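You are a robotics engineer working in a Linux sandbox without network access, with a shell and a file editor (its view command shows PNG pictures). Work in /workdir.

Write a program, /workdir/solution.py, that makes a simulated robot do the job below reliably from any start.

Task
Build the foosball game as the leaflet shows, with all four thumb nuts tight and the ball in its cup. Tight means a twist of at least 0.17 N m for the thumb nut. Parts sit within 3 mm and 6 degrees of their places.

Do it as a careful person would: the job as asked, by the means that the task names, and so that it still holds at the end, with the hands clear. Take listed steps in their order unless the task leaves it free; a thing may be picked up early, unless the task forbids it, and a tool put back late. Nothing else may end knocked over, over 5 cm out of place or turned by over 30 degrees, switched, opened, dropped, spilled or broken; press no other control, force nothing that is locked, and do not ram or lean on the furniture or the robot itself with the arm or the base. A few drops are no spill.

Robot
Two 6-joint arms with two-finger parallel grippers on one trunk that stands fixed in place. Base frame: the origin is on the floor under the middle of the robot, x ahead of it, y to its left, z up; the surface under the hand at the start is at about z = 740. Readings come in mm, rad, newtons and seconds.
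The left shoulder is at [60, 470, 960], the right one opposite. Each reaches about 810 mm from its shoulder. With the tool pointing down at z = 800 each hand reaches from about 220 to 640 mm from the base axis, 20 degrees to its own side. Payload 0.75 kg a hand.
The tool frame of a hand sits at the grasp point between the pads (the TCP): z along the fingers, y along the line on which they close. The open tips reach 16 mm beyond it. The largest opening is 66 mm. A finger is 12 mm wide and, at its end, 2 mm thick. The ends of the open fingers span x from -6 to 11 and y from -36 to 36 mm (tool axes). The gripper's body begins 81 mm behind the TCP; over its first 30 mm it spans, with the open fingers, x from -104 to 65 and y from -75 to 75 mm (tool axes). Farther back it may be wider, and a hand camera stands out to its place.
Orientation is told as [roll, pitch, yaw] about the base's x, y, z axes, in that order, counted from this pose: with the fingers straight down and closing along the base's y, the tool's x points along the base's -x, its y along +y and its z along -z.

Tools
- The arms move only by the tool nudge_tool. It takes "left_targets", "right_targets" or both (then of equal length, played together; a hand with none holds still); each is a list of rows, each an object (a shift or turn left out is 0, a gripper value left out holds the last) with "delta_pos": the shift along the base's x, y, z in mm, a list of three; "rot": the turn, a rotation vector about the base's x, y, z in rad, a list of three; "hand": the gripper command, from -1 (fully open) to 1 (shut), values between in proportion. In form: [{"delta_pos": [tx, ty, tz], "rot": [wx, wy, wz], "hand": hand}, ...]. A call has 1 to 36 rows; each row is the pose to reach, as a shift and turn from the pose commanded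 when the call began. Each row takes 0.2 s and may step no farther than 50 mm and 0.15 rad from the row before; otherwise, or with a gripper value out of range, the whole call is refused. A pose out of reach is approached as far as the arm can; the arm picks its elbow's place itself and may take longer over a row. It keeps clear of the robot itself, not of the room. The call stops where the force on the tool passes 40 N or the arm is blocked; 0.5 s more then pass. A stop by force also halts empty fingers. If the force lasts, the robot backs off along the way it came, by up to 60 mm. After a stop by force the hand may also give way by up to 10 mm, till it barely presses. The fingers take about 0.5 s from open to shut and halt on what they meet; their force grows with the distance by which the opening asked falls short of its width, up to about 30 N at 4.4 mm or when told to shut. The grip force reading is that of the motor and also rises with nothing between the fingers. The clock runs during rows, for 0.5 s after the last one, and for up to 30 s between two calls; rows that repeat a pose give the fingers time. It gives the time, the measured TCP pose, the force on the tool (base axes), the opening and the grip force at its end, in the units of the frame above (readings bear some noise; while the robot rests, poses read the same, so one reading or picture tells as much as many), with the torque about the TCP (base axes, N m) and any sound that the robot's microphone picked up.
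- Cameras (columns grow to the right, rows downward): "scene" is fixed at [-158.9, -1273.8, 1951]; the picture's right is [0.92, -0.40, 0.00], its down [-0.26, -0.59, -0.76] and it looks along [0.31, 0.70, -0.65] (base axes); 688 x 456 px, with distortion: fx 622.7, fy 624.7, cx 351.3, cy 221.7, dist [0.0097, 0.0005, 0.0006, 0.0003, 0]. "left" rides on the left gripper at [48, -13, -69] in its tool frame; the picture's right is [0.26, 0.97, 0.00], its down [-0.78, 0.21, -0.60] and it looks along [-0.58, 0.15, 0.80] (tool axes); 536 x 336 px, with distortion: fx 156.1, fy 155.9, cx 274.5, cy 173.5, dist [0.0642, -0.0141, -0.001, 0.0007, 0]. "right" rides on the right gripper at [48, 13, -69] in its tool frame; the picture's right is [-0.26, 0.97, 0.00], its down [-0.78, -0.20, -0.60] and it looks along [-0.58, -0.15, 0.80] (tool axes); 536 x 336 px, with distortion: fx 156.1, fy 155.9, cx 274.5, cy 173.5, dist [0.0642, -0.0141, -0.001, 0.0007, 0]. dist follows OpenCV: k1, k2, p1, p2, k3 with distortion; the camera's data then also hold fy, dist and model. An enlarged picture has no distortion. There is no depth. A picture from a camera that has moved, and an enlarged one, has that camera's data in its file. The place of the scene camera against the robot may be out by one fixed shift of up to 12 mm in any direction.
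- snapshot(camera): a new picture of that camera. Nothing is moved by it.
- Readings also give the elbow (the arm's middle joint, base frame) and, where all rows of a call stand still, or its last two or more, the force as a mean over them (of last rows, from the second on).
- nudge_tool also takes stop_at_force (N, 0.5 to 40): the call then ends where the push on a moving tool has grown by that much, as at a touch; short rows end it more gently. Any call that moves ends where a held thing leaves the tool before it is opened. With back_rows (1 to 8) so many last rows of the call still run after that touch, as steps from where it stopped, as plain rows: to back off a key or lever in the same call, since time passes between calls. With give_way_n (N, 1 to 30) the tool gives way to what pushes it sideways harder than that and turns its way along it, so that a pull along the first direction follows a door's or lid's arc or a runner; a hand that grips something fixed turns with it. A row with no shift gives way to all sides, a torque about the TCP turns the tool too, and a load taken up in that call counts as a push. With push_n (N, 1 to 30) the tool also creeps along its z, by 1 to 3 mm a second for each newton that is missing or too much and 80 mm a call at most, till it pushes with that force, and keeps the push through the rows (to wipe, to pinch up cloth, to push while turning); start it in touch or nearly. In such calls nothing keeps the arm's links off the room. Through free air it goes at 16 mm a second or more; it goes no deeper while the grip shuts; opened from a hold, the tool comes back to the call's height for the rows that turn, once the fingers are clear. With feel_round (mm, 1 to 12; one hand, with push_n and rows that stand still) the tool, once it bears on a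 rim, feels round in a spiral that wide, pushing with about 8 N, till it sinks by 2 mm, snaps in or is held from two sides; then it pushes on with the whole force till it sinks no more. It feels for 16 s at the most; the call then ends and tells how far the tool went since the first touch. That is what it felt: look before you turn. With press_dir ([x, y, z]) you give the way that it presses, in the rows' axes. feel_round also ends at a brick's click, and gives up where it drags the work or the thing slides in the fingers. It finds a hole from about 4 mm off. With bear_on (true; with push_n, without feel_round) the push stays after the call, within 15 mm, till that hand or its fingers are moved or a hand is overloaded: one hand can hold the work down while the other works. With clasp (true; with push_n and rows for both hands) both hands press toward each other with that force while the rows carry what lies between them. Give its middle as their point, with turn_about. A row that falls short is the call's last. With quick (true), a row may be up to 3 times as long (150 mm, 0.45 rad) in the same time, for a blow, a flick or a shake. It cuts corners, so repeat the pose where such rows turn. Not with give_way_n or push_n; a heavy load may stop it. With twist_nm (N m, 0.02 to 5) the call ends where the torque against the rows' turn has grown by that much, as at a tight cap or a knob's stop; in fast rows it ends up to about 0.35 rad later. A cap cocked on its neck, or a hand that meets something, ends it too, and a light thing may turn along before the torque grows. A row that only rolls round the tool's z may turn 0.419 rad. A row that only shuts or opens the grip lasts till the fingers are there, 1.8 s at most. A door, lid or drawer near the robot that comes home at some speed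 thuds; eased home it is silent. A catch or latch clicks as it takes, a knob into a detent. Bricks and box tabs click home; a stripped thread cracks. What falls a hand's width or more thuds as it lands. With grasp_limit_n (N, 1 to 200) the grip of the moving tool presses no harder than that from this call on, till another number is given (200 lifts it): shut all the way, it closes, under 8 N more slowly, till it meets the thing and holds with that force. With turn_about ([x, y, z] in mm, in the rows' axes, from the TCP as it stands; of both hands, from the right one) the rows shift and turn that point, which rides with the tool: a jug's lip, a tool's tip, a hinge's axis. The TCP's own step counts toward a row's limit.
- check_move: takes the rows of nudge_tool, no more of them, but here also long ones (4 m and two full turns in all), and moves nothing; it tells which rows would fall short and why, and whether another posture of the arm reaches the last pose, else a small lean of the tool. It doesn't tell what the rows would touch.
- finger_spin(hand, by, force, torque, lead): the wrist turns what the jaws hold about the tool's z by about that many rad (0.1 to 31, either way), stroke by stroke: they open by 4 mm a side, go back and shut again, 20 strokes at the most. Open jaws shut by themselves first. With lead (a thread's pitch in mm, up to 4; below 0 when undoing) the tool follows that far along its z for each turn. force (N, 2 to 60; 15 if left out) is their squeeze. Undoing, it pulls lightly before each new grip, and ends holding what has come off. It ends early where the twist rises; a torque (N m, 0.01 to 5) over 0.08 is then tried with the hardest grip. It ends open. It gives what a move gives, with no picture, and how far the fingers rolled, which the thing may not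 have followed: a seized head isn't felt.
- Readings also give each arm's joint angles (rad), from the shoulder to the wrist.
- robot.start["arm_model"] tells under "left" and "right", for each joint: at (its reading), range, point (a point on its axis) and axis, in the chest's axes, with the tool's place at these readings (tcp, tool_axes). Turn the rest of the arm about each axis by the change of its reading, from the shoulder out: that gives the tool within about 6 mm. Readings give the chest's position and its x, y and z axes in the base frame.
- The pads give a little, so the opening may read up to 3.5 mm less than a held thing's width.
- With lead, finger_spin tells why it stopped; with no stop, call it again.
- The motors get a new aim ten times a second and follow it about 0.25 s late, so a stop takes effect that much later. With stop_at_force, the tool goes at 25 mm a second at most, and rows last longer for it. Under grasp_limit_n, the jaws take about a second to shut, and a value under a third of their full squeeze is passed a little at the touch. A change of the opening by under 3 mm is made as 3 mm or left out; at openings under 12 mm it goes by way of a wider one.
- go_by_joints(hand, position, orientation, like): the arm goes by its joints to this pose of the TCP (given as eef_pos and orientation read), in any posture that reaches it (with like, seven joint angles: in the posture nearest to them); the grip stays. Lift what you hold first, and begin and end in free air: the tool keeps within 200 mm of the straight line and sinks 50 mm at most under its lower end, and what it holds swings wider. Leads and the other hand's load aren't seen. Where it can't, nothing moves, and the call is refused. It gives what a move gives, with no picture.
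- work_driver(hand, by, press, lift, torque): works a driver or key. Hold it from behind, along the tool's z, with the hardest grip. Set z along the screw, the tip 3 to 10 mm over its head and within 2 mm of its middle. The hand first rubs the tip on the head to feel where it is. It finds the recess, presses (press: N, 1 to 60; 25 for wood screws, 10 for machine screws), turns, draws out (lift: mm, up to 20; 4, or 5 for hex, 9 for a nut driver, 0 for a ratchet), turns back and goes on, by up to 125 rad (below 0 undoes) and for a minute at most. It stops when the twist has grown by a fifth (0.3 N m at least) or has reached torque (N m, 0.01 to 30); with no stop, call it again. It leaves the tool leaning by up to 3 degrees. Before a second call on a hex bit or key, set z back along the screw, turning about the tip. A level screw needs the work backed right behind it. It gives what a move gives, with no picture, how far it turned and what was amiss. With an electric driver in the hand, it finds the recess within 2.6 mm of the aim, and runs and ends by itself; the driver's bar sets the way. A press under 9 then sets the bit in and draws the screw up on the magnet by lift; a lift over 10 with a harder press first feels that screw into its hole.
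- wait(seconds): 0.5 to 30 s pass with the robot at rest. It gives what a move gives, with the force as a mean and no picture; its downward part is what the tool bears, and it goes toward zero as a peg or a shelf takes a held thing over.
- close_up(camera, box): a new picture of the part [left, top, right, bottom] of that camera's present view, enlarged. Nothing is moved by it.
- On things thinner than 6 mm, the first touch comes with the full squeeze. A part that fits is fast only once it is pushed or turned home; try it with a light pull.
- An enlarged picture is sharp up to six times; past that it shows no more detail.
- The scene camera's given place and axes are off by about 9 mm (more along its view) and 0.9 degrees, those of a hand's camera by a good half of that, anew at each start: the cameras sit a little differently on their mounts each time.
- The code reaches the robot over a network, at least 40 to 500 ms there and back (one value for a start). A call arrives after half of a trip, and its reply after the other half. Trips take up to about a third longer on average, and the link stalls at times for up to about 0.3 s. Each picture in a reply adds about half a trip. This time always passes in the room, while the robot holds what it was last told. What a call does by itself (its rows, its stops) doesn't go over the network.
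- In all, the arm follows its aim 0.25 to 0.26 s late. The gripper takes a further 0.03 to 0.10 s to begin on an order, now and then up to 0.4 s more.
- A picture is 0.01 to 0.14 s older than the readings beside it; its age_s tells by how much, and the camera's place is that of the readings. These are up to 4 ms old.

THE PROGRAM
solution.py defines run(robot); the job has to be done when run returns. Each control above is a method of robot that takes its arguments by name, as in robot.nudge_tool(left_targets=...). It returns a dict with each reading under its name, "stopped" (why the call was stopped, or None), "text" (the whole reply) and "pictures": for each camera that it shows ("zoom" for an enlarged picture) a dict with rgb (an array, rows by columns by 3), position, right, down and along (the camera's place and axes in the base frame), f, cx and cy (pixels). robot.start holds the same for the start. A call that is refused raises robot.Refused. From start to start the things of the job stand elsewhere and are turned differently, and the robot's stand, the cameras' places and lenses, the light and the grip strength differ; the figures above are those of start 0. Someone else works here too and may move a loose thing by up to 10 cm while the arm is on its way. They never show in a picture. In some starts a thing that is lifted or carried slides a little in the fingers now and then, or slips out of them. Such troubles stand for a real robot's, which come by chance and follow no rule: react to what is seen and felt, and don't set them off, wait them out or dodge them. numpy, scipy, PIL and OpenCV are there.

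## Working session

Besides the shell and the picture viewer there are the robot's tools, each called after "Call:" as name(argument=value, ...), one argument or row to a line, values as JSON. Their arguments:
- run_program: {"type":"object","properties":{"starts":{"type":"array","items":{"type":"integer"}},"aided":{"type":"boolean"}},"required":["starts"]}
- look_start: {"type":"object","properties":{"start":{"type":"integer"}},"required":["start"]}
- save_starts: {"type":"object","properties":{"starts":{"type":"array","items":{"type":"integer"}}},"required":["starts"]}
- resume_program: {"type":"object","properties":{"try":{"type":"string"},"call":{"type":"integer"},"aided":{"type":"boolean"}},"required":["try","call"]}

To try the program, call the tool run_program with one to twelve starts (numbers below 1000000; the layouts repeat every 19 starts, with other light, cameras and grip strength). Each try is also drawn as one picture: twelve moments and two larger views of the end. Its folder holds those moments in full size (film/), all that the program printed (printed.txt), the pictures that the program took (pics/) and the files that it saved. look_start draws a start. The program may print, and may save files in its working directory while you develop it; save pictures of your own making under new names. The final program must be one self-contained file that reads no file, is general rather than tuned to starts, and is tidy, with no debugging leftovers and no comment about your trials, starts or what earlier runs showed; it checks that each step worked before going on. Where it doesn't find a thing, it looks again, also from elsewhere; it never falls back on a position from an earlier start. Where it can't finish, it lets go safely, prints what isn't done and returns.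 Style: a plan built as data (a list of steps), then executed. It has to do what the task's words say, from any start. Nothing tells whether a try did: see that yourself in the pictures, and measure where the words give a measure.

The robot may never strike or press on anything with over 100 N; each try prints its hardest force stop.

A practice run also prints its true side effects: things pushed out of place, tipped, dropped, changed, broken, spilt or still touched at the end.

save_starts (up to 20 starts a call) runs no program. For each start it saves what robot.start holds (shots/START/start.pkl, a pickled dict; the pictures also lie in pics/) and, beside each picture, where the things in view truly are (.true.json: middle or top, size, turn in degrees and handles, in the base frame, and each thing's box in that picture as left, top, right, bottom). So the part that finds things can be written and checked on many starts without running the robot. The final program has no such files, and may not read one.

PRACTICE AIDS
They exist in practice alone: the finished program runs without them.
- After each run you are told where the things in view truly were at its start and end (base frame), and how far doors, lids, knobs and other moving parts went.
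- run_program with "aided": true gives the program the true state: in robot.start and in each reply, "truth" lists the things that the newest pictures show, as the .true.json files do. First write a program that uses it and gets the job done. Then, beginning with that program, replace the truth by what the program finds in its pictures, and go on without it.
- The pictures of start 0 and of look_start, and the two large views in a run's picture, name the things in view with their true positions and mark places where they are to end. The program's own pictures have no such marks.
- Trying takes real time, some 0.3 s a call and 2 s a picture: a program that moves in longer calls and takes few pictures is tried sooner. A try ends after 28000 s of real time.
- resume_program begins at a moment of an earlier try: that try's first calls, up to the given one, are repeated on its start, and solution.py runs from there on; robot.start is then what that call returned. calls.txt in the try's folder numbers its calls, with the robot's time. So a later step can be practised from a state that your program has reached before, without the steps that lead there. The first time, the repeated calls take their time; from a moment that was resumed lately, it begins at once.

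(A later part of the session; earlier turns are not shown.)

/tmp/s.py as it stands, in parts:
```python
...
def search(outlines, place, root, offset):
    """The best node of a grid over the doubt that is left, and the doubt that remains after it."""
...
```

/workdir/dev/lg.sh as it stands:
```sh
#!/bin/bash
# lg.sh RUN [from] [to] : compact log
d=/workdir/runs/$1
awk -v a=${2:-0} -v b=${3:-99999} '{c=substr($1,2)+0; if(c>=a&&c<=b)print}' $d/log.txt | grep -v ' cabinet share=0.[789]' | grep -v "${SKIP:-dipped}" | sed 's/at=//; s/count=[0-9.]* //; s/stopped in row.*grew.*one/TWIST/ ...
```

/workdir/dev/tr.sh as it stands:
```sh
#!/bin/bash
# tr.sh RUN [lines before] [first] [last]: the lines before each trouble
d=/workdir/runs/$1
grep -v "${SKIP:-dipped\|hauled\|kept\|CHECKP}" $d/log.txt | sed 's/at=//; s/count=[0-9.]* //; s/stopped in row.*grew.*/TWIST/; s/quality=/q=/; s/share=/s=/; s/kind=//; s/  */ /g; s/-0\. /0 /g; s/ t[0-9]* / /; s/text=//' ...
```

```bash
cd /workdir; W=150 SKIP='dipped\|hauled\|reviewed' dev/lg.sh 057_start72 2085 2330 | head -70
```

```text
c2086 t3146 #636 red score bar s=0.75 weakest=0.75 (361.1,-29.2,826.3|-179 t0)
c2086 t3146 seen height=-4.93 offset=[-0.27 -0.75 0 ]
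c2096 t3157 #640 red score bar s=0.73 weakest=0.69 (361.1,-29.4,822.5|-179 t2)
c2096 t3157 seated miss=[[-0.4, -0.0, 0.5], [-0.4, 0.4, 0.5]]
c2096 t3157 CHECKPOINT done=13 cpu=442
c2096 t3157 series total=32.29 series=[]
c2103 t3176 #642 kept blue score bar q=0.69 (578.2,-353.8,749.5|-1 t87)
c2103 t3176 #643 refound blue score bar q=0.74 (578.2,-354.9,748.2|-1 t85)
c2103 t3176 leg arm=right cost=16.05 last=False start=(627.8,-360.2,760.2|179 t5) end=(276.0,-175.6,765.7|91 t50)
c2108 t3187 #644 blue score bar s=0.64 weakest=0.60 (579.0,-355.5,751.5|-1 t86)
c2108 t3187 leg arm=right cost=15.73 last=False start=(627.5,-362.3,758.1|178 t8) end=(273.5,-174.4,763.6|98 t51)
c2113 t3194 #645 blue score bar s=0.68 weakest=0.61 (578.6,-355.8,751.9|-1 t83)
c2116 t3199 close in miss=[-0.02 -0.47 -0.99]
c2118 t3202 shut opening=10.50 miss=[ 0.23 -0.22 -0.12 2.16 0.25 1.09]
c2121 t3203 #646 blue score bar s=0.77 weakest=0.75 (579.5,-355.0,781.1|-0 t80)
c2124 t3209 #647 blue score bar s=0.71 weakest=0.70 (266.1,-125.7,772.5|-86 t38)
c2134 t3224 #648 kept blue score bar q=0.000 (256.0,-134.6,710.5|-91 t7)
c2134 t3224 #649 refound blue score bar q=0.74 (265.4,-125.3,750.3|-91 t86)
c2134 t3224 leg arm=right cost=18.11 last=False start=(254.5,-127.7,761.7|89 t5) end=(272.9,-184.7,769.9|91 t56)
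c2139 t3235 #650 blue score bar s=0.64 weakest=0.59 (264.5,-125.7,748.7|-91 t86)
c2142 t3240 close in miss=[-0.29 -0.78 -0.39]
c2144 t3242 shut opening=23.30 miss=[ 0.24 -0.01 -0.52 -0.84 0.28 0.26]
c2147 t3244 #651 blue score bar s=0.69 weakest=0.65 (262.9,-125.9,777.4|-92 t88)
c2150 t3247 #652 blue score bar s=0.76 weakest=0.73 (267.5,-182.8,775.6|-90 t37)
c2160 t3263 #653 kept blue score bar q=0.000 (258.0,-190.4,715.7|-90 t15)
c2160 t3263 #654 refound blue score bar q=0.74 (263.5,-181.0,749.8|-90 t86)
c2160 t3263 leg arm=right cost=17.89 last=False start=(252.5,-183.8,761.1|90 t5) end=(272.9,-177.7,769.9|91 t56)
c2165 t3274 #655 blue score bar s=0.68 weakest=0.66 (262.8,-181.9,749.1|-90 t87)
c2168 t3278 close in miss=[0.54 1.4 0.39]
c2170 t3281 shut opening=23.50 miss=[ 0.23 0.23 -0.26 0.53 0.74 -0.46]
c2173 t3282 #656 blue score bar s=0.68 weakest=0.65 (262.3,-182.5,777.2|-90 t88)
c2176 t3286 #657 blue score bar s=0.77 weakest=0.75 (268.6,-174.6,777.2|-89 t38)
c2186 t3302 #658 kept blue score bar q=0.30 (256.0,-174.4,763.4|-89 t2)
c2186 t3302 #659 refound blue score bar q=0.75 (262.1,-174.1,750.6|-89 t86)
c2186 t3302 leg arm=right cost=16.52 last=False start=(250.8,-171.5,758.5|-89 t5) end=(297.9,-179.3,774.7|-89 t56)
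c2191 t3312 #660 blue score bar s=0.64 weakest=0.64 (262.4,-173.8,750.5|-89 t87)
c2194 t3316 close in miss=[ 0.24 0.26 -0.82]
c2196 t3319 shut opening=23.70 miss=[ 0.02 -0.21 -0.29 1.6 -0.02 0.57]
c2199 t3320 #661 blue score bar s=0.68 weakest=0.64 (263.5,-174.7,774.3|-89 t86)
c2202 t3324 #662 blue score bar s=0.72 weakest=0.70 (299.2,-180.1,785.0|-91 t36)
c2208 t3332 trouble text=the blue score bar does not get nearer to its seat
c2213 t3342 series total=18.40 series=[]
c2219 t3351 #665 kept blue score bar q=0.000 (300.5,-178.3,774.2|-92 t8)
c2219 t3351 #666 refound blue score bar q=0.70 (280.1,-179.6,760.1|-90 t88)
c2219 t3351 leg arm=left cost=13.70 last=False start=(274.1,-133.3,771.0|90 t15) end=(458.6,496.9,767.4|135 t52)
c2225 t3374 #667 blue score bar s=0.69 weakest=0.65 (279.8,-180.5,750.0|-89 t89)
c2225 t3374 leg arm=right cost=16.37 last=False start=(267.6,-183.4,761.3|91 t1) end=(272.9,-142.7,769.9|91 t56)
c2231 t3391 #668 blue score bar s=0.67 weakest=0.59 (280.2,-181.1,750.2|-89 t89)
c2234 t3395 close in miss=[0.1 0.81 0.59]
c2236 t3397 shut opening=23.10 miss=[ 0.19 -0.03 -0.4 0.73 -0.49 0.49]
c2239 t3399 #669 blue score bar s=0.83 weakest=0.82 (278.5,-182.0,778.1|-89 t86)
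c2242 t3403 #670 blue score bar s=0.76 weakest=0.75 (269.4,-139.7,776.5|-87 t37)
c2252 t3418 #671 kept blue score bar q=0.30 (254.1,-140.4,762.4|-87 t6)
c2252 t3418 #672 refound blue score bar q=0.75 (261.5,-140.1,750.0|-87 t86)
c2252 t3418 leg arm=right cost=17.43 last=False start=(250.6,-143.1,761.4|93 t5) end=(272.9,-156.7,769.9|91 t56)
c2257 t3430 #673 blue score bar s=0.65 weakest=0.62 (260.7,-140.7,749.1|-88 t86)
c2260 t3434 close in miss=[ 0.2 0.29 -1.04]
c2262 t3436 shut opening=23.30 miss=[ 0.11 0.24 -0.13 -0.42 0.58 -0.81]
c2265 t3438 #674 blue score bar s=0.71 weakest=0.69 (258.1,-141.1,777.1|-88 t87)
c2268 t3442 #675 blue score bar s=0.75 weakest=0.73 (268.8,-153.8,774.7|-89 t37)
c2278 t3457 #676 kept blue score bar q=0.33 (256.5,-152.9,752.1|-90 t10)
c2278 t3457 #677 refound blue score bar q=0.73 (260.2,-153.3,749.6|-89 t86)
c2278 t3457 leg arm=right cost=17.65 last=False start=(249.2,-156.1,761.0|91 t5) end=(272.9,-163.7,769.9|91 t56)
c2283 t3468 #678 blue score bar s=0.65 weakest=0.61 (259.6,-154.0,749.1|-89 t86)
c2286 t3472 close in miss=[-1.15 0.12 -0.14]
c2288 t3474 shut opening=23.50 miss=[ 0.11 0.06 -0.1 0.37 -0.93 -0.65]
c2291 t3476 #679 blue score bar s=0.72 weakest=0.68 (259.4,-154.0,777.3|-90 t88)
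c2294 t3480 #680 blue score bar s=0.76 weakest=0.73 (268.6,-161.9,775.9|-90 t37)
c2304 t3495 #681 kept blue score bar q=0.000 (251.2,-167.7,718.0|-89 t23)
c2304 t3495 #682 refound blue score bar q=0.74 (262.7,-160.1,750.8|-89 t86)
```

```bash
cd /workdir; cat > dev/liftstat.py <<'E'
import re,glob,sys,numpy as np,collections
R=collections.defaultdict(list)
for f in sorted(glob.glob('runs/05[4-9]_*/log.txt')+glob.glob('runs/06*/log.txt')):
    L=open(f).read().split('\n'); last=None; pend=None
    for l in L:
        m=re.search(r'#\d+ ([a-z ]+?) share=([\d.]+).*at=\(([-\d.]+),([-\d.]+),([-\d.]+)\|\S+ t(\d+)',l)
        if m and m[1]!='cabinet':
            cur=(m[1],float(m[5]),float(m[2]),int(m[6]))
            if pend and cur[0]==pend[0][0]: R[cur[0]].append((cur[1]-pend[0][1],pend[1],f[5:16],l.split()[0],cur[2],pend[0][1],pend[0][3]))
            pend=None; last=cur
        m=re.search(r' shut opening=([\d.]+)',l)
        if m and last: pend=(last,float(m[1]))
for k,v in R.items():
    d=np.array([x[0] for x in v]); print(k,len(v),np.percentile(d,[0,2,10,50,90]).round(1), 'openings',collections.Counter(round(x[1]*2)/2 for x in v).most_common(12))
    for x in v:
        if x[0]<20: print('    ',np.round(x[0],1),x[1:])
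    if 'bar' in k: print('  perched',[(round(x[0]),x[1],x[2]) for x in v if x[5]>825])
E
python3 dev/liftstat.py; grep -n "def bar_shape" -A12 src/c_parts.py
```

```text
goal 73 [24.3 25.  25.4 26.8 28.5] openings [(31.5, 27), (53.0, 22), (53.5, 11), (31.0, 6), (52.5, 4), (32.0, 2), (30.5, 1)]
red keeper rod 26 [25.6 25.8 26.1 27.2 29. ] openings [(6.5, 19), (7.0, 5), (8.0, 1), (7.5, 1)]
red forward rod 26 [24.3 24.9 25.7 26.6 27.8] openings [(6.5, 16), (7.0, 8), (4.5, 1), (8.0, 1)]
blue forward rod 24 [25.5 25.7 26.2 26.9 27.9] openings [(6.5, 15), (7.0, 8), (7.5, 1)]
blue keeper rod 27 [ 0.5 12.8 26.  26.8 27.9] openings [(6.5, 21), (7.0, 3), (7.5, 2), (8.0, 1)]
     0.5 (6.5, '057_start73', 'c731', 0.8, 798.9, 9)
rail 58 [23.3 24.6 25.2 27.5 29.7] openings [(17.0, 51), (17.5, 2), (19.5, 2), (11.0, 1), (19.0, 1), (16.5, 1)]
thumb nut 120 [25.4 25.6 26.5 27.9 29.8] openings [(21.5, 33), (23.0, 31), (22.5, 31), (22.0, 20), (21.0, 5)]
blue score bar 44 [ 2.7 20.3 25.4 27.4 31.1] openings [(15.0, 20), (23.5, 11), (10.5, 6), (14.5, 4), (23.0, 1), (0.0, 1), (10.0, 1)]
     2.7 (0.0, '057_start72', 'c2416', 0.67, 748.9, 85)
  perched []
red score bar 30 [ 5.6 10.9 24.3 26.8 28.8] openings [(15.0, 28), (14.5, 1), (16.5, 1)]
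     14.7 (16.7, '057_start74', 'c1604', 0.78, 835.6, 2)
     5.6 (14.8, '057_start75', 'c1338', 0.78, 746.6, 0)
  perched [(26, 14.7, '056_start52'), (29, 15.0, '057_start67'), (27, 14.9, '057_start71'), (15, 16.7, '057_start74')]
ball 32 [20.8 21.2 22.4 25.6 28.8] openings [(16.5, 19), (16.0, 10), (18.0, 2), (18.5, 1)]
59:def bar_shape(colour):
60-    """Along x."""
61-    solids = [box(colour, (-54, 54), (-8, 8), (0, 10.8), 0.8), cylinder("steel", (-33, 0, 19.5), (33, 0, 19.5), 1.2)]
62-    for s in SIDES:
63-        solids += [box(colour, (s * 30.8, s * 34.8), (-2.6, 2.6), (10, 25), 0.6),
64-                   cylinder("bore", (s * 43, 0, -0.05), (s * 43, 0, 10.85), 3.0)]
65-    solids += [cylinder("white", (x - 3.9, 0, 19.5), (x + 3.9, 0, 19.5), 5, 3.8) for x in range(-18, 19, 9)]
66-    return Shape(solids)
67-
68-
69-def rail_shape():
70-    return Shape([box("rail", (-147, 147), (-9, 9), (0, RAIL_HEIGHT), 0.8)]
71-                 + [cylinder("bore", (s * STUD[0], 0, -0.05), (s * STUD[0], 0, RAIL_HEIGHT + 0.05), 3.4) for s in SIDES])
```

```bash
cd /workdir; grep -h ' seen ' runs/057_start66/log.txt | awk '{c=substr($1,2)+0; if(c>330&&c<620)print $1,$4,$5,$6,$7,$8}' | tr '\n' ';' | sed 's/height=//g; s/offset=//g' | cut -c1-2500; echo; W=150 SKIP='dipped\|hauled\|reviewed\|peck' dev/lg.sh 057_start72 150 480 | cut -c1-130 | head -70
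```

```text
c385 -3.92 [0.93 0.68 0. ];c388 -8.98 [ 0.96 0.57 -0.;c395 -3.27 [ 0.38 -0.17 -0.;c398 -4.92 [ 1.16 0. -0.;c402 -3.10 [-0.02 -0.71 -0. ];c405 -5.31 [ 0.4 -0.91 -0.;c411 -3.80 [-0.62 -0.39 0. ];c414 -5.27 [-0.27 -0.72 -0. ];c418 -3.77 [0.53 0.29 0.01] ;c421 -5.43 [ 0.78 -0.3 0.;c426 -5.31 [-0.9 0.36 -0. ];c429 -5.37 [-1.01 -0.49 0. ];c433 -4.81 [ 1.39 -0.16 0.01];c436 -5.36 [ 1.11 -0.73 0.01];c444 -4.95 [1.1 0.36 0. ];c447 -5.43 [ 0.97 -0.85 0.;c452 -4.14 [1.87 0.22 0. ];c455 -5.47 [ 1.78 -0.11 0.;c460 -2.90 [-0.81 0.23 0. ];c463 -5.29 [-0.46 -0.24 -0.01] ;c467 -5.31 [ 0.65 0.16 -0.;c470 -5.17 [ 0.59 -0.43 -0.;c475 -5.31 [0.85 0.07 0. ];c478 -5.19 [ 0.62 -0.07 0.;c482 -5.21 [ 0.59 0.29 -0.;c485 -5.17 [ 0.39 -0.36 0.;c490 -5.34 [ 0.81 0.25 -0.;c493 -5.35 [ 0.6 -0.35 -0.;c498 -4.86 [-0.43 0.39 -0. ];c501 -5.14 [ 0.01 -0.38 -0.01];c505 -2.12 [-0.67 0.46 -0. ];c508 -5.09 [-0.24 -0.16 -0. ];c512 -2.97 [ 0.56 0.34 -0.;c515 -5.37 [ 0.79 -0.04 -0.01];c523 -5.05 [-0.51 -0.4 -0.02] ;c526 -5.42 [-0.19 -0.55 -0.02] ;c533 -5.42 [ 2.08 0.45 -0.;c536 -5.47 [ 1.55 -0.59 -0.;c540 -5.22 [-0.38 0.34 -0. ];c543 -5.44 [-0.2 0.05 -0.01] ;c550 -5.43 [-0.68 0.4 -0.01] ;c553 -5.54 [-0.63 -0.03 -0.01] ;c559 -3.47 [ 0.94 0.3 -0.01];c562 -5.50 [ 1.04 -0.14 -0.01];c566 -3.63 [-0.78 0.51 -0.01] ;c569 -5.34 [-0.23 0.21 -0.01] ;c573 -5.63 [ 1.93 0.33 -0.;c576 -5.53 [ 1.91 0.13 -0.;c580 -5.62 [ 1.91 0.08 -0.01];c583 -5.52 [ 1.29 -0.64 -0.01];c587 -5.04 [ 1.14 0.34 -0.;c590 -5.56 [1.1 0.06 0. ];c598 -4.34 [-1.79 -0.07 -0.01] ;c601 -5.20 [-1.76 -0.71 -0.02] ;c607 -4.67 [0.62 0.39 0. ];c610 -5.55 [ 0.85 0.06 -0.;c614 -5.45 [0.94 0.3 0. ];c617 -5.61 [1.16 0.12 0. ];

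c150 t270 #47 goal s=0.65 weakest=0.66 (275.9,121.5,818.2|154 t0)
c150 t270 seen height=-4.36 offset=[ 0.49 -0.46 0 ]
c153 t271 #49 goal s=0.65 weakest=0.65 (275.5,121.3,813.1|154 t0)
c153 t271 seen height=-9.43 offset=[ 0.71 -0.04 0 ]
c157 t278 dip aim=[0. 0. 0.] tried=[-1.11 -0.35 -0.01] height=3.54
c158 t280 dip aim=[0. 0. 0.] tried=[-2.1 -1.08 0. ] height=2.75
c159 t282 dip aim=[0. 0. 0.] tried=[1.53 0.55 0. ] height=3.18
c160 t284 dip aim=[0. 0. 0.] tried=[0.07 0.51 0. ] height=1.19
c163 t285 #51 goal s=0.64 weakest=0.64 (274.9,120.2,769.8|154 t1)
c163 t285 seen height=-3.11 offset=[0.93 1.66 0. ]
c166 t287 #53 goal s=0.67 weakest=0.67 (274.8,120.5,765.9|153 t2)
c166 t287 seen height=-6.65 offset=[ 1.01 1.65 -0.01]
c167 t290 dip aim=[ 0.01 -0.08 0 ] tried=[-0.67 -1.16 0 ] height=2.28
c168 t292 dip aim=[ 0.01 -0.08 0 ] tried=[ 0.4 -0.53 0. ] height=3.02
c171 t294 #55 goal s=0.61 weakest=0.62 (275.9,122.4,769.5|154 t0)
c171 t294 #56 goal s=0.61 weakest=0.62 (275.9,122.4,769.5|153 t0)
c171 t294 seen height=-3.95 offset=[0.66 1.14 0. ]
c174 t296 #58 goal s=0.63 weakest=0.63 (275.9,122.7,765.7|153 t0)
c174 t296 seen height=-7.88 offset=[0.8 1.12 0. ]
c185 t313 #62 goal s=0.78 weakest=0.65 (276.4,121.9,764.3|154 t1)
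c185 t313 seated miss=[[-0.1, -0.3, -0.5], [-0.1, -0.1, -0.8]]
c185 t313 CHECKPOINT done=1 cpu=81
c185 t313 series total=44.35 series=[[3, 150, 1]]
c191 t330 close in miss=[-2.14 -0.38 2.19]
c192 t332 close in miss=[ 1.5 0.42 -1.89]
c194 t335 pin opening=5.20
c196 t337 pull pin=3 shift=[-12.99 7.5 0. ] gone=[-10. 10.49 -0.3 ] opening=5.20 to=(402.9,60.7,740.0|-24 t0)
c197 t337 series total=41.60 series=[]
c207 t359 #66 kept goal q=0.78 (426.4,-305.9,751.3|90 t0)
c207 t359 #67 refound goal q=0.87 (426.5,-303.3,752.1|-90 t3)
c209 t366 #68 goal s=0.76 weakest=0.76 (425.5,-306.0,748.6|-90 t3)
c209 t366 #69 mesh side=-1 mesh=0.005 (425.5,-306.0,748.6|-90 t3)
c211 t371 #70 goal s=0.89 weakest=0.89 (426.2,-306.1,748.2|-90 t0)
c211 t371 #71 mesh side=1 mesh=0.014 (426.2,-306.1,748.2|-90 t0)
c211 t371 leg arm=right cost=4.72 last=True start=(409.7,-306.0,802.9|0 t18) end=(534.7,-17.4,816.9|66 t27)
c216 t381 #72 goal s=0.87 weakest=0.83 (425.0,-305.2,748.7|-90 t1)
c219 t386 close in miss=[-0.43 0.01 0.03]
c221 t388 shut opening=31.50 miss=[ 0.02 -0.06 -0.18 1.78 -0.86 -0.05]
c224 t390 #73 goal s=0.88 weakest=0.88 (427.1,-306.0,775.3|-90 t3)
c224 t390 trouble text=the goal can't be seated as it is held
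c228 t400 #74 goal s=0.96 weakest=0.95 (396.2,-397.2,763.9|66 t2)
c239 t416 series total=42.77 series=[]
c245 t429 #77 kept goal q=0.86 (400.3,-399.3,744.2|65 t1)
c245 t429 #78 kept thumb nut q=0.72 (367.4,-349.8,740.3|34 t11)
c245 t429 #79 thumb nut s=0.61 weakest=0.62 (367.3,-350.0,740.2|34 t10)
c247 t435 #80 goal s=0.78 weakest=0.78 (399.7,-400.1,740.4|65 t1)
c247 t435 #81 mesh side=-1 mesh=0.005 (399.7,-400.1,740.4|65 t1)
c249 t442 #82 goal s=0.89 weakest=0.90 (399.7,-398.6,739.5|65 t0)
c249 t442 #83 mesh side=1 mesh=0.014 (399.7,-398.6,739.5|65 t0)
c249 t442 leg arm=right cost=3.42 last=True start=(416.0,-406.5,791.3|155 t27) end=(536.1,-17.7,816.9|66 t27)
c254 t449 #84 goal s=0.88 weakest=0.86 (399.8,-401.0,741.1|65 t1)
c257 t453 close in miss=[ 0.41 0.71 -0.47]
c259 t456 shut opening=31.50 miss=[-0.1 0.03 -0.3 0.21 -0.52 -1.08]
c262 t458 #85 goal s=0.93 weakest=0.93 (393.5,-399.1,767.3|65 t6)
c265 t463 #86 goal s=0.96 weakest=0.96 (534.5,-6.5,840.0|-25 t0)
c268 t465 #88 goal s=0.96 weakest=0.96 (543.2,-0.6,836.3|-24 t0)
c270 t469 dip aim=[0. 0. 0.] tried=[-1.31 -0.96 0 ] height=-0.68
c271 t471 dip aim=[0. 0. 0.] tried=[-0.16 -1.16 0 ] height=2.53
c272 t473 dip aim=[0. 0. 0.] tried=[0.41 1.51 0. ] height=6.56
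c273 t475 dip aim=[0. 0. 0.] tried=[-0.38 -1.48 0 ] height=-1.09
c274 t477 dip aim=[0. 0. 0.] tried=[1.62 0.33 0. ] height=5.04
c277 t479 #90 goal s=0.95 weakest=0.95 (544.4,-0.9,819.0|-24 t0)
c277 t479 seen height=-2.33 offset=[1.67 1.69 0. ]
c280 t481 #92 goal s=0.91 weakest=0.91 (545.1,0.0,816.6|-24 t1)
c280 t481 seen height=-4.20 offset=[1.94 3.04 0.01]
c281 t484 dip aim=[0. 0. 0.] tried=[-0.31 0.42 0. ] height=-0.74
c284 t485 #94 goal s=0.92 weakest=0.92 (541.8,-0.8,818.2|-24 t1)
c284 t485 seen height=-2.86 offset=[-0.45 0.92 0. ]
c287 t487 #96 goal s=0.90 weakest=0.90 (543.1,0.3,816.5|-24 t1)
c287 t487 seen height=-4.32 offset=[-0.09 2.18 0 ]
```

```bash
cd /workdir; W=200 SKIP='zzz' dev/lg.sh 057_start72 265 302 | grep 'dipped\|followed\|text' | cut -c1-190; cat src/g_kinematics.py | sed -n 1,70p
```

```text
c270 t469 dipped miss=[ 0.09 0.12 -0.28 -1.55 -0.39 -3.19] joints=[ 0.05 -0.74 2.06 0.11 -1.33 0.13] side=[1, 1, 1, 1, -1, -1] bias=[-0.01 -0.07 -0.5 -0.06 0.46 0.19]
c271 t471 dipped miss=[ 0.1 0.11 -0.14 -0.56 -1.08 0.02] joints=[-0.07 -0.6 1.19 0.16 -0.57 -0.03] side=[1, 1, 1, 1, -1, -1] bias=[-0.05 0.44 -1.92 -0.13 1.39 0.1 ]
c272 t473 dipped miss=[ 0.4 -0.24 0.08 0.78 0.82 3.92] joints=[-0.04 -0.15 -0.33 0.19 0.06 -0.13] side=[1, 1, 1, 1, -1, -1] bias=[-0.02 0.68 -2.39 -0.2 1.61 0.11]
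c273 t475 dipped miss=[-0.26 0.44 -0.16 -0.58 -0.92 -3.47] joints=[-0.04 0.28 0.01 0.03 0.19 0.16] side=[1, 1, 1, 1, -1, -1] bias=[ 0.01 0.8 -2.14 -0.34 1.57 0.21]
c274 t477 dipped miss=[ 0.34 -0.4 0.11 1.27 -0.71 2.39] joints=[-0.14 -0.61 0.85 0.14 -0.71 -0.4 ] side=[1, 1, 1, 1, -1, -1] bias=[ 0.04 0.6 -2.15 -0.36 1.44 0.1 ]
c281 t484 dipped miss=[-0.33 0.03 0.1 -0.05 0.82 -3.14] joints=[ 0.12 0.6 -0.65 -0.27 0.27 0.11] side=[1, 1, 1, 1, -1, -1] bias=[ 0.12 0.95 -2.64 -0.44 1.85 0.33]
c288 t490 dipped miss=[ 0.21 -0.29 0.04 0.37 1.96 0.98] joints=[ 0.13 0.15 -0.38 -0.06 -0.14 0.07] side=[1, 1, 1, 1, -1, -1] bias=[ 0.05 0.56 -2.22 -0.27 1.67 0.26]
c289 t492 dipped miss=[ 0.39 0.13 -0.08 0.67 0.19 0.84] joints=[-0.14 0.02 -0.12 0.44 -0.04 -0.13] side=[1, 1, 1, 1, -1, -1] bias=[-0.02 0.49 -2.03 -0.24 1.74 0.22]
c290 t494 dipped miss=[ 0.3 -0.11 0.15 1.27 0.48 1.82] joints=[-0.11 0.13 -0.5 0.27 0.15 -0.3 ] side=[1, 1, 1, 1, -1, -1] bias=[ 0.04 0.48 -1.98 -0.41 1.76 0.28]
c291 t496 dipped miss=[-0.46 0.49 -0.01 -1.5 -0.75 -4.8 ] joints=[ 0.05 0.33 0.11 -0.08 0.22 0.12] side=[1, 1, 1, 1, -1, -1] bias=[ 0.09 0.41 -1.72 -0.55 1.68 0.43]
c292 t498 dipped miss=[ 0.13 -0.48 -0.06 0.16 1.04 3.94] joints=[ 0.15 -0.35 0.02 -0.31 -0.15 0.23] side=[1, 1, 1, 1, -1, -1] bias=[ 0.06 0.17 -1.81 -0.49 1.52 0.34]
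c300 t506 dipped miss=[ 2.83 -2.11 0.41 5.05 11.5 32.36] joints=[ 0.26 -1.46 -2.33 0.9 0.42 -0.32] side=[1, 1, 1, 1, -1, -1] bias=[-0.05 0.43 -1.82 -0.26 1.64 0.16]
c301 t507 trouble text=the right hand is held up

# ---------------------------------------------------------------- arm geometry

class Linkage:
    """The six joints of an arm: base, shoulder, elbow, forearm roll, wrist pitch, wrist roll."""

    def __init__(self, model, chest):
        points = np.array(model["point"], float)
        self.shoulder = points[1] + np.round(chest)
        self.upper, self.fore = norm(points[3] - points[1]), norm(points[5] - points[3])
        self.hand = norm(model["tcp"] - points[5])
        self.roll_limit, self.longest = model["range"][6][1] - 0.08, self.upper + self.fore - 9

    def wrist(self, tool):
        return tool[..., :3, 3] - self.hand * tool[..., :3, 2]

    def angles(self, tool):
        """Joint angles for one tool pose or an array of them, elbow up."""
        x, y, z = np.moveaxis(self.wrist(tool) - self.shoulder, -1, 0)
        base, rise = np.arctan2(y, x), np.arctan2(z, np.hypot(x, y))
        span = np.minimum(np.sqrt(x * x + y * y + z * z), self.upper + self.fore - 1e-3)
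        excess = self.upper ** 2 - self.fore ** 2
        upper = rise + np.arccos(np.clip((span ** 2 + excess) / (2 * self.upper * span), -1, 1))
        fore = rise - np.arccos(np.clip((span ** 2 - excess) / (2 * self.fore * span), -1, 1))
        side = np.stack([-np.sin(base), np.cos(base), 0 * base], -1)
        ahead = np.stack([np.cos(fore) * np.cos(base), np.cos(fore) * np.sin(base), np.sin(fore)], -1)
        fingers = tool[..., :3, 2]
        hinge = unit(np.cross(ahead, fingers))
        twist = np.arctan2((np.cross(side, hinge) * ahead).sum(-1), (side * hinge).sum(-1))
        pitch = np.arccos(np.clip((ahead * fingers).sum(-1), -1, 1))
        roll = np.arctan2((hinge * tool[..., :3, 0]).sum(-1), (hinge * tool[..., :3, 1]).sum(-1))
        return np.stack([base, -upper, upper - fore, twist, pitch, roll], -1)

    def room(self, angles):
        """How well these angles can be reached, roughly in mm to spare; below 0 they cannot."""
        span = np.sqrt(self.upper ** 2 + self.fore ** 2 + 2 * self.upper * self.fore * np.cos(angles[..., 2]))
        return np.minimum.reduce([self.longest - span, span - 170, (-0.19 - angles[..., 1]) * 150,
                                  (angles[..., 4] - 0.3) * 150, (2.1 - angles[..., 4]) * 150,
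                                  (self.roll_limit - np.abs(angles[..., 5])) * 150,
                                  (1.7 - np.abs(angles[..., 3])) * 150, (1.8 - np.abs(angles[..., 0])) * 150])

    def bounded(self, angles):
        """The nearest angles that keep the elbow bent and the wrist off its stops."""
        roll = self.roll_limit + 0.05
        return np.clip(angles, (-np.inf, -np.inf, 0.1, -np.inf, -np.inf, -roll), (np.inf, np.inf, np.inf, np.inf, 2.18, roll))

    def chain(self, angles):
        """The tool pose, and each joint's axis and a point on it."""
        rotation, point, axes, points = np.eye(3), self.shoulder.copy(), [], []
        for angle, axis, length in zip(angles, (EZ, EY, EY, EX, EY, EX), (0, self.upper, self.fore, 0, self.hand, 0)):
            axes.append(rotation @ axis)
            points.append(point)
            rotation = rotation @ turn(axis * angle)
            point = point + length * rotation[:, 0]
        return pose(point, rotation @ turn(EY * math.pi / 2)), np.array(axes), np.array(points)

    def tool(self, angles):
        return self.chain(angles)[0]

    def sag(self, angles):
        """Gravity's torque on each joint, in kg m."""
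        tool, axes, points = self.chain(angles)
        masses = ((0.8, 1, (points[1] + points[2]) / 2), (0.7, 2, (points[2] + points[4]) / 2),
                  (0.8, 5, tool[:3, 3] - 110 * tool[:3, 2] - 10 * tool[:3, 0]))
        torque = np.zeros(6)
        for mass, last, centre in masses:
            torque[:last + 1] += mass * np.cross(centre - points, axes)[:last + 1, 2]
        return torque / 1000
```

```bash
cd /workdir; export W=150; SKIP='dipped\|hauled\|reviewed\|peck\|close in' dev/lg.sh 057_start67 1225 1420 | cut -c1-140 | head -60; echo; SKIP='dipped\|hauled\|reviewed\|peck\|close in' dev/lg.sh 057_start66 1975 2030 | head -30
```

```text
c1225 t2072 wring twist=0.040 opening=21.30
c1226 t2073 wring twist=0.060 opening=21.30
c1227 t2074 wring twist=0.020 opening=21.30
c1228 t2075 wring twist=0.040 opening=21.30
c1229 t2076 wring twist=0.030 opening=21.30
c1235 t2082 #368 thumb nut s=0.83 weakest=0.84 (458.9,46.5,835.2|-89 t0)
c1239 t2090 nut height=0.74 miss=[ 0.04 0.15 -0.29 0.06 1.02 -3.25] opening=21.60
c1240 t2091 wring twist=0.010 opening=21.30
c1241 t2092 wring twist=0.020 opening=21.30
c1242 t2093 wring twist=0.040 opening=21.30
c1243 t2094 wring twist=0.000 opening=21.30
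c1244 t2095 wring twist=0.060 opening=21.30
c1245 t2096 wring twist=0.030 opening=21.30
c1246 t2097 wring twist=0.040 opening=21.30
c1247 t2098 wring twist=0.030 opening=21.30
c1248 t2099 wring twist=-0.010 opening=21.30
c1249 t2100 wring twist=0.030 opening=21.30
c1250 t2101 wring twist=0.050 opening=21.30
c1251 t2102 wring twist=0.080 opening=21.30
c1252 t2103 wring twist=-0.020 opening=21.30
c1253 t2104 wring twist=0.24 opening=21.30
c1254 t2105 wring twist=0.32 opening=21.30
c1255 t2106 wring twist=0.42 opening=21.30
c1258 t2110 CHECKPOINT done=12 cpu=509
c1258 t2110 series total=9.71 series=[]
c1265 t2129 #370 kept blue score bar q=0.81 (568.2,-404.7,749.7|175 t1)
c1265 t2129 leg arm=right cost=0.001 last=True start=(570.9,-405.3,764.7|175 t1) end=(386.7,-165.8,837.0|-179 t0)
c1270 t2137 #371 blue score bar s=0.80 weakest=0.69 (568.7,-405.8,749.2|174 t1)
c1275 t2145 shut opening=14.70 miss=[ 0.24 -0.06 0.06 -1.07 2.9 1.24]
c1278 t2147 #372 blue score bar s=0.76 weakest=0.76 (568.1,-402.6,772.4|175 t1)
c1281 t2152 #373 blue score bar s=0.62 weakest=0.58 (382.9,-164.1,851.6|-180 t2)
c1281 t2152 #374 blue score bar s=0.62 weakest=0.58 (382.9,-164.1,851.6|-180 t2)
c1284 t2154 #376 blue score bar s=0.64 weakest=0.61 (384.2,-164.9,841.2|-179 t1)
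c1285 t2157 dip aim=[0. 0. 0.] tried=[ 0.54 -0.84 0. ] height=0.97
c1288 t2159 #378 blue score bar s=0.62 weakest=0.60 (382.9,-165.3,827.9|-179 t0)
c1288 t2159 #379 blue score bar s=0.62 weakest=0.61 (382.9,-165.3,827.9|-179 t0)
c1288 t2159 #380 cabinet s=0.69 (381.9,-24.6,739.4|-89 t0)
c1288 t2159 seen height=-2.89 offset=[ 0.81 -0.07 0 ]
c1298 t2171 #382 cabinet s=0.63 (382.4,-24.9,739.5|-89 t0)
c1298 t2171 #383 blue score bar s=0.57 weakest=0.51 (384.6,-165.3,821.6|-179 t1)
c1298 t2171 seated miss=[[-0.3, -0.3, 0.4], [-0.3, -0.7, -1.2]]
c1298 t2171 CHECKPOINT done=13 cpu=515
c1298 t2171 series total=22.14 series=[[6, 330, 6], [6, 0, 6], [5, 210, 2]]
c1298 t2171 trouble text=no hand can take hold of the cabinet
c1303 t2181 series total=23.22 series=[[4, 300, 1], [6, 330, 4], [6, 0, 4], [4, 240, 2], [6, 0, 4]]
c1312 t2200 pin opening=4.80
c1317 t2206 pull pin=4 shift=[ 7.5 -12.99 0. ] gone=[10.8 -9.12 0.12] opening=4.80 to=(388.5,-34.8,740.0|-91 t0)
c1318 t2206 series total=19.48 series=[[4, 0, 1], [6, 330, 4], [6, 0, 4], [4, 240, 4]]
c1320 t2210 pull pin=4 shift=[15. 0. 0.] gone=[11.76 1.64 -0.03] opening=4.80 to=(394.0,-34.8,740.0|-93 t0)
c1321 t2210 series total=19.54 series=[[4, 240, 1], [6, 330, 2], [6, 0, 6], [4, 240, 4]]
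c1323 t2214 pull pin=4 shift=[ -7.5 -12.99 0. ] gone=[ -9.94 -12.99 -0.17] opening=4.80 to=(389.9,-46.3,740.0|-91 t0)
c1324 t2214 series total=19.66 series=[[4, 330, 1], [6, 0, 3], [6, 0, 4], [4, 240, 5]]
c1329 t2221 pull pin=4 shift=[12.99 -7.5 0. ] gone=[17.95 -2.52 -0.03] opening=4.80 to=(399.9,-50.5,740.0|-94 t0)
c1330 t2221 series total=20.01 series=[[4, 210, 1], [6, 0, 3], [6, 0, 5], [4, 240, 5]]
c1335 t2228 pull pin=4 shift=[-12.99 -7.5 0. ] gone=[-10.77 -5.24 0.24] opening=4.80 to=(394.3,-54.6,740.0|-92 t0)
c1336 t2228 #390 cabinet s=0.64 (386.6,-63.0,739.4|-89 t0)
c1336 t2228 series total=20.01 series=[[4, 270, 1], [6, 0, 4], [6, 0, 4], [6, 0, 6], [5, 180, 3]]
c1341 t2234 pull pin=4 shift=[ 0 -15. 0.] gone=[ -9.9 -21. -0.28] opening=4.80 to=(384.0,-81.5,740.0|-86 t0)
c1342 t2234 #391 cabinet s=0.54 (392.0,-73.5,739.8|-89 t0)
c1342 t2234 series total=19.46 series=[[4, 90, 1], [6, 0, 3], [6, 0, 6], [4, 240, 4]]

c1977 t3400 #583 red keeper rod s=0.66 weakest=0.57 (432.1,51.2,815.4|36 t10)
c1984 t3411 #584 cabinet s=0.60 (490.0,-35.7,740.5|-54 t0)
c1984 t3411 slid left=-5.87
c1986 t3413 #585 cabinet s=0.67 (490.5,-35.3,740.4|-53 t0)
c1986 t3413 slid left=-5.81
c1988 t3414 #586 cabinet s=0.51 (488.8,-36.6,740.5|-54 t0)
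c1988 t3414 slid left=-5.41
c1990 t3416 #587 cabinet s=0.56 (490.2,-35.7,740.6|-54 t0)
c1990 t3416 trouble text=the cabinet is not where it was
c1998 t3429 #590 red keeper rod s=0.66 weakest=0.65 (430.8,50.2,813.5|36 t7)
c1998 t3429 creep creep=[ 3.64 0.03 -0.18]
c2003 t3437 #591 red keeper rod s=0.66 weakest=0.58 (430.6,50.4,815.1|36 t9)
c2010 t3448 #592 cabinet s=0.62 (490.1,-35.9,740.4|-54 t0)
c2010 t3448 slid left=-3.64
c2012 t3450 #593 cabinet s=0.63 (489.1,-36.7,740.6|-54 t0)
c2012 t3450 slid left=-4.14
c2014 t3452 #594 cabinet s=0.65 (489.2,-36.7,740.7|-54 t0)
c2014 t3452 trouble text=the cabinet is not where it was
c2022 t3464 #597 red keeper rod s=0.64 weakest=0.63 (430.0,49.9,813.6|36 t5)
c2022 t3464 creep creep=[ 2.67 0.23 -0.12]
c2027 t3472 #598 red keeper rod s=0.67 weakest=0.67 (429.1,49.8,815.6|36 t10)
```

```bash
cd /workdir; export W=150; SKIP='dipped\|hauled\|reviewed\|peck\|close in' dev/lg.sh 057_start72 970 1070 | cut -c1-150 | head -40; for s in 68 69 75; do echo == $s;  SKIP='dipped\|hauled\|reviewed\|peck\|close in\|CHECK' dev/tr.sh 057_start$s 4; done
```

```text
c972 t1537 #324 cabinet s=0.69 (391.7,123.8,740.3|1 t0)
c975 t1542 #326 rail s=0.74 weakest=0.73 (392.9,45.7,822.7|1 t0)
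c975 t1542 seated miss=[[0.2, 0.5, 1.0], [0.2, 0.8, 0.5]]
c975 t1542 CHECKPOINT done=7 cpu=254
c975 t1542 series total=46.57 series=[]
c981 t1556 #328 kept rail q=0.83 (448.7,-149.0,766.0|-180 t66)
c981 t1556 #329 rail s=0.75 weakest=0.75 (448.2,-149.0,766.3|-180 t66)
c981 t1556 #330 kept ball q=0.000 (585.0,-270.1,752.6|-7 t0)
c981 t1556 #331 refound ball q=0.030 (585.0,-270.1,752.6|-7 t0)
c981 t1556 #332 kept thumb nut q=0.78 (541.3,-265.0,755.7|-136 t22)
c981 t1556 #333 thumb nut s=0.69 weakest=0.72 (541.7,-265.4,755.5|-136 t23)
c981 t1556 #334 kept thumb nut q=0.82 (494.4,-253.1,744.4|-8 t14)
c981 t1556 #335 thumb nut s=0.85 weakest=0.85 (494.3,-253.2,744.5|-8 t15)
c981 t1556 leg arm=right cost=16.40 last=False start=(471.6,-140.2,770.5|0 t25) end=(426.3,-64.7,764.5|1 t50)
c987 t1574 #336 rail s=0.88 weakest=0.83 (447.4,-143.2,766.0|-180 t6)
c987 t1574 trouble text=no hand can bring a rail to its seat
c993 t1587 series total=56.15 series=[]
c999 t1598 #339 kept rail q=0.92 (448.2,-143.2,767.5|-180 t7)
c999 t1598 #340 rail s=0.83 weakest=0.79 (448.3,-143.2,767.3|-180 t4)
c999 t1598 #341 kept ball q=0.000 (585.0,-270.1,752.6|-7 t0)
c999 t1598 #342 refound ball q=0.030 (585.0,-270.1,752.6|-7 t0)
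c999 t1598 #343 kept thumb nut q=0.83 (547.8,-268.2,749.6|-133 t26)
c999 t1598 #344 thumb nut s=0.86 weakest=0.87 (547.9,-268.2,749.6|-133 t26)
c999 t1598 #345 kept thumb nut q=0.83 (494.2,-253.0,747.1|-7 t19)
c999 t1598 #346 thumb nut s=0.87 weakest=0.88 (494.3,-253.0,747.1|-7 t19)
c999 t1598 trouble text=no hand can bring a rail to its seat
c1004 t1607 series total=66.20 series=[]
c1010 t1618 #349 kept rail q=0.93 (448.2,-143.5,766.7|-180 t1)
c1010 t1618 #350 rail s=0.92 weakest=0.92 (448.2,-143.5,766.6|-180 t1)
c1010 t1618 #351 kept ball q=0.000 (585.0,-270.1,752.6|-7 t0)
c1010 t1618 #352 refound ball q=0.030 (585.0,-270.1,752.6|-7 t0)
c1010 t1618 #353 kept thumb nut q=0.000 (547.7,-266.9,751.9|-132 t28)
c1010 t1618 #354 refound thumb nut q=0.78 (550.6,-264.7,740.4|89 t21)
c1010 t1618 #355 thumb nut s=0.80 weakest=0.82 (550.6,-264.8,740.3|89 t20)
c1010 t1618 #356 kept thumb nut q=0.84 (494.6,-253.9,745.4|-6 t20)
c1010 t1618 #357 thumb nut s=0.83 weakest=0.83 (494.6,-253.9,745.4|-6 t20)
c1010 t1618 trouble text=no hand can bring a rail to its seat
c1017 t1629 #359 tile 
c1020 t1632 #360 tile 
c1023 t1639 #361 tile 
== 68
c343 #106 red forward rod s=0.73 weakest=0.71 (400.5,376.4,798.6|8 t0)
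c348 shut opening=6.60 miss=[ 0.14 -0.04 0.15 0.92 0.81 -0.5 ]
c351 #107 red forward rod s=0.74 weakest=0.72 (400.5,376.6,825.0|8 t1)
c352 reply stopped=stopped in row 4 (left hand): the held thing left the tool; the commanded pose is now the measured one sound=None
c353 trouble the left arm was stopped: stopped in row 4 (left hand): the held thing left the tool; the commanded pose is now the measured one
--
c664 #244 rail s=0.69 weakest=0.66 (413.8,134.5,844.1|141 t6)
c664 #245 cabinet s=0.78 (363.3,74.0,739.9|141 t0)
c664 seen height=1.37 offset=[-1.78 0.21 0 ]
c665 text said=left hand out of reach, approached as far as the arm can: row 3 (row 3: the arm can't take that pose from this posture; short by 5.0 mm
c666 trouble the left arm was stopped: out of reach
--
c1511 #455 cabinet s=0.91 (366.2,9.5,739.3|177 t0)
c1515 #456 kept ball q=0.81 (317.5,-220.9,753.3|-7 t5)
c1515 leg arm=right cost=5.70 last=False start=(318.3,-217.0,766.5|-113 t7) end=(300.5,14.3,787.9|-3 t9)
c1519 #457 ball s=0.75 weakest=0.69 (319.1,-217.8,749.2|-7 t4)
c1519 trouble no hand can bring a ball to its seat
--
== 69
c445 #128 red keeper rod s=0.69 weakest=0.69 (559.1,560.6,798.4|-0 t9)
c450 shut opening=7.00 miss=[ 0.07 0.1 -0.29 0.84 0.59 -0.97]
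c453 #129 red keeper rod s=0.83 weakest=0.83 (559.4,561.6,825.3|0 t10)
c454 reply stopped=stopped in row 5 (left hand): the held thing left the tool; the commanded pose is now the measured one sound=None
c455 trouble the left arm was stopped: stopped in row 5 (left hand): the held thing left the tool; the commanded pose is now the measured one
--
c668 #218 refound ball q=0.65 (696.2,-214.9,751.5|-8 t0)
c668 #219 kept blue score bar q=0.000 (645.9,-216.0,748.7|90 t1)
c668 #220 refound blue score bar q=0.53 (643.2,-216.2,756.6|-92 t8)
c668 #221 kept red score bar q=0.73 (601.1,-216.5,747.4|-90 t6)
c668 trouble no hand can bring a rail to its seat
--
== 75
c480 #153 blue keeper rod s=0.80 weakest=0.80 (505.9,224.5,798.3|-168 t9)
c485 shut opening=6.50 miss=[-0.04 -0.23 0.39 2.59 -0.46 0.4 ]
c488 #154 blue keeper rod s=0.76 weakest=0.76 (505.5,223.6,826.2|-168 t9)
c489 reply stopped=stopped in row 4 (left hand): the held thing left the tool; the commanded pose is now the measured one sound=None
c490 trouble the left arm was stopped: stopped in row 4 (left hand): the held thing left the tool; the commanded pose is now the measured one
--
c1325 leg arm=right cost=2.34 last=True start=(549.9,-390.0,764.8|95 t18) end=(346.2,78.3,839.1|15 t18)
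c1330 #375 red score bar s=0.84 weakest=0.79 (546.8,-360.7,746.6|-86 t0)
c1335 shut opening=14.80 miss=[ 0.07 -0.15 -0.12 -0.44 -0.89 0.07]
c1338 #376 red score bar s=0.78 weakest=0.78 (545.9,-364.7,752.2|94 t6)
c1342 trouble the red score bar does not sit in the fingers as it should
--
```

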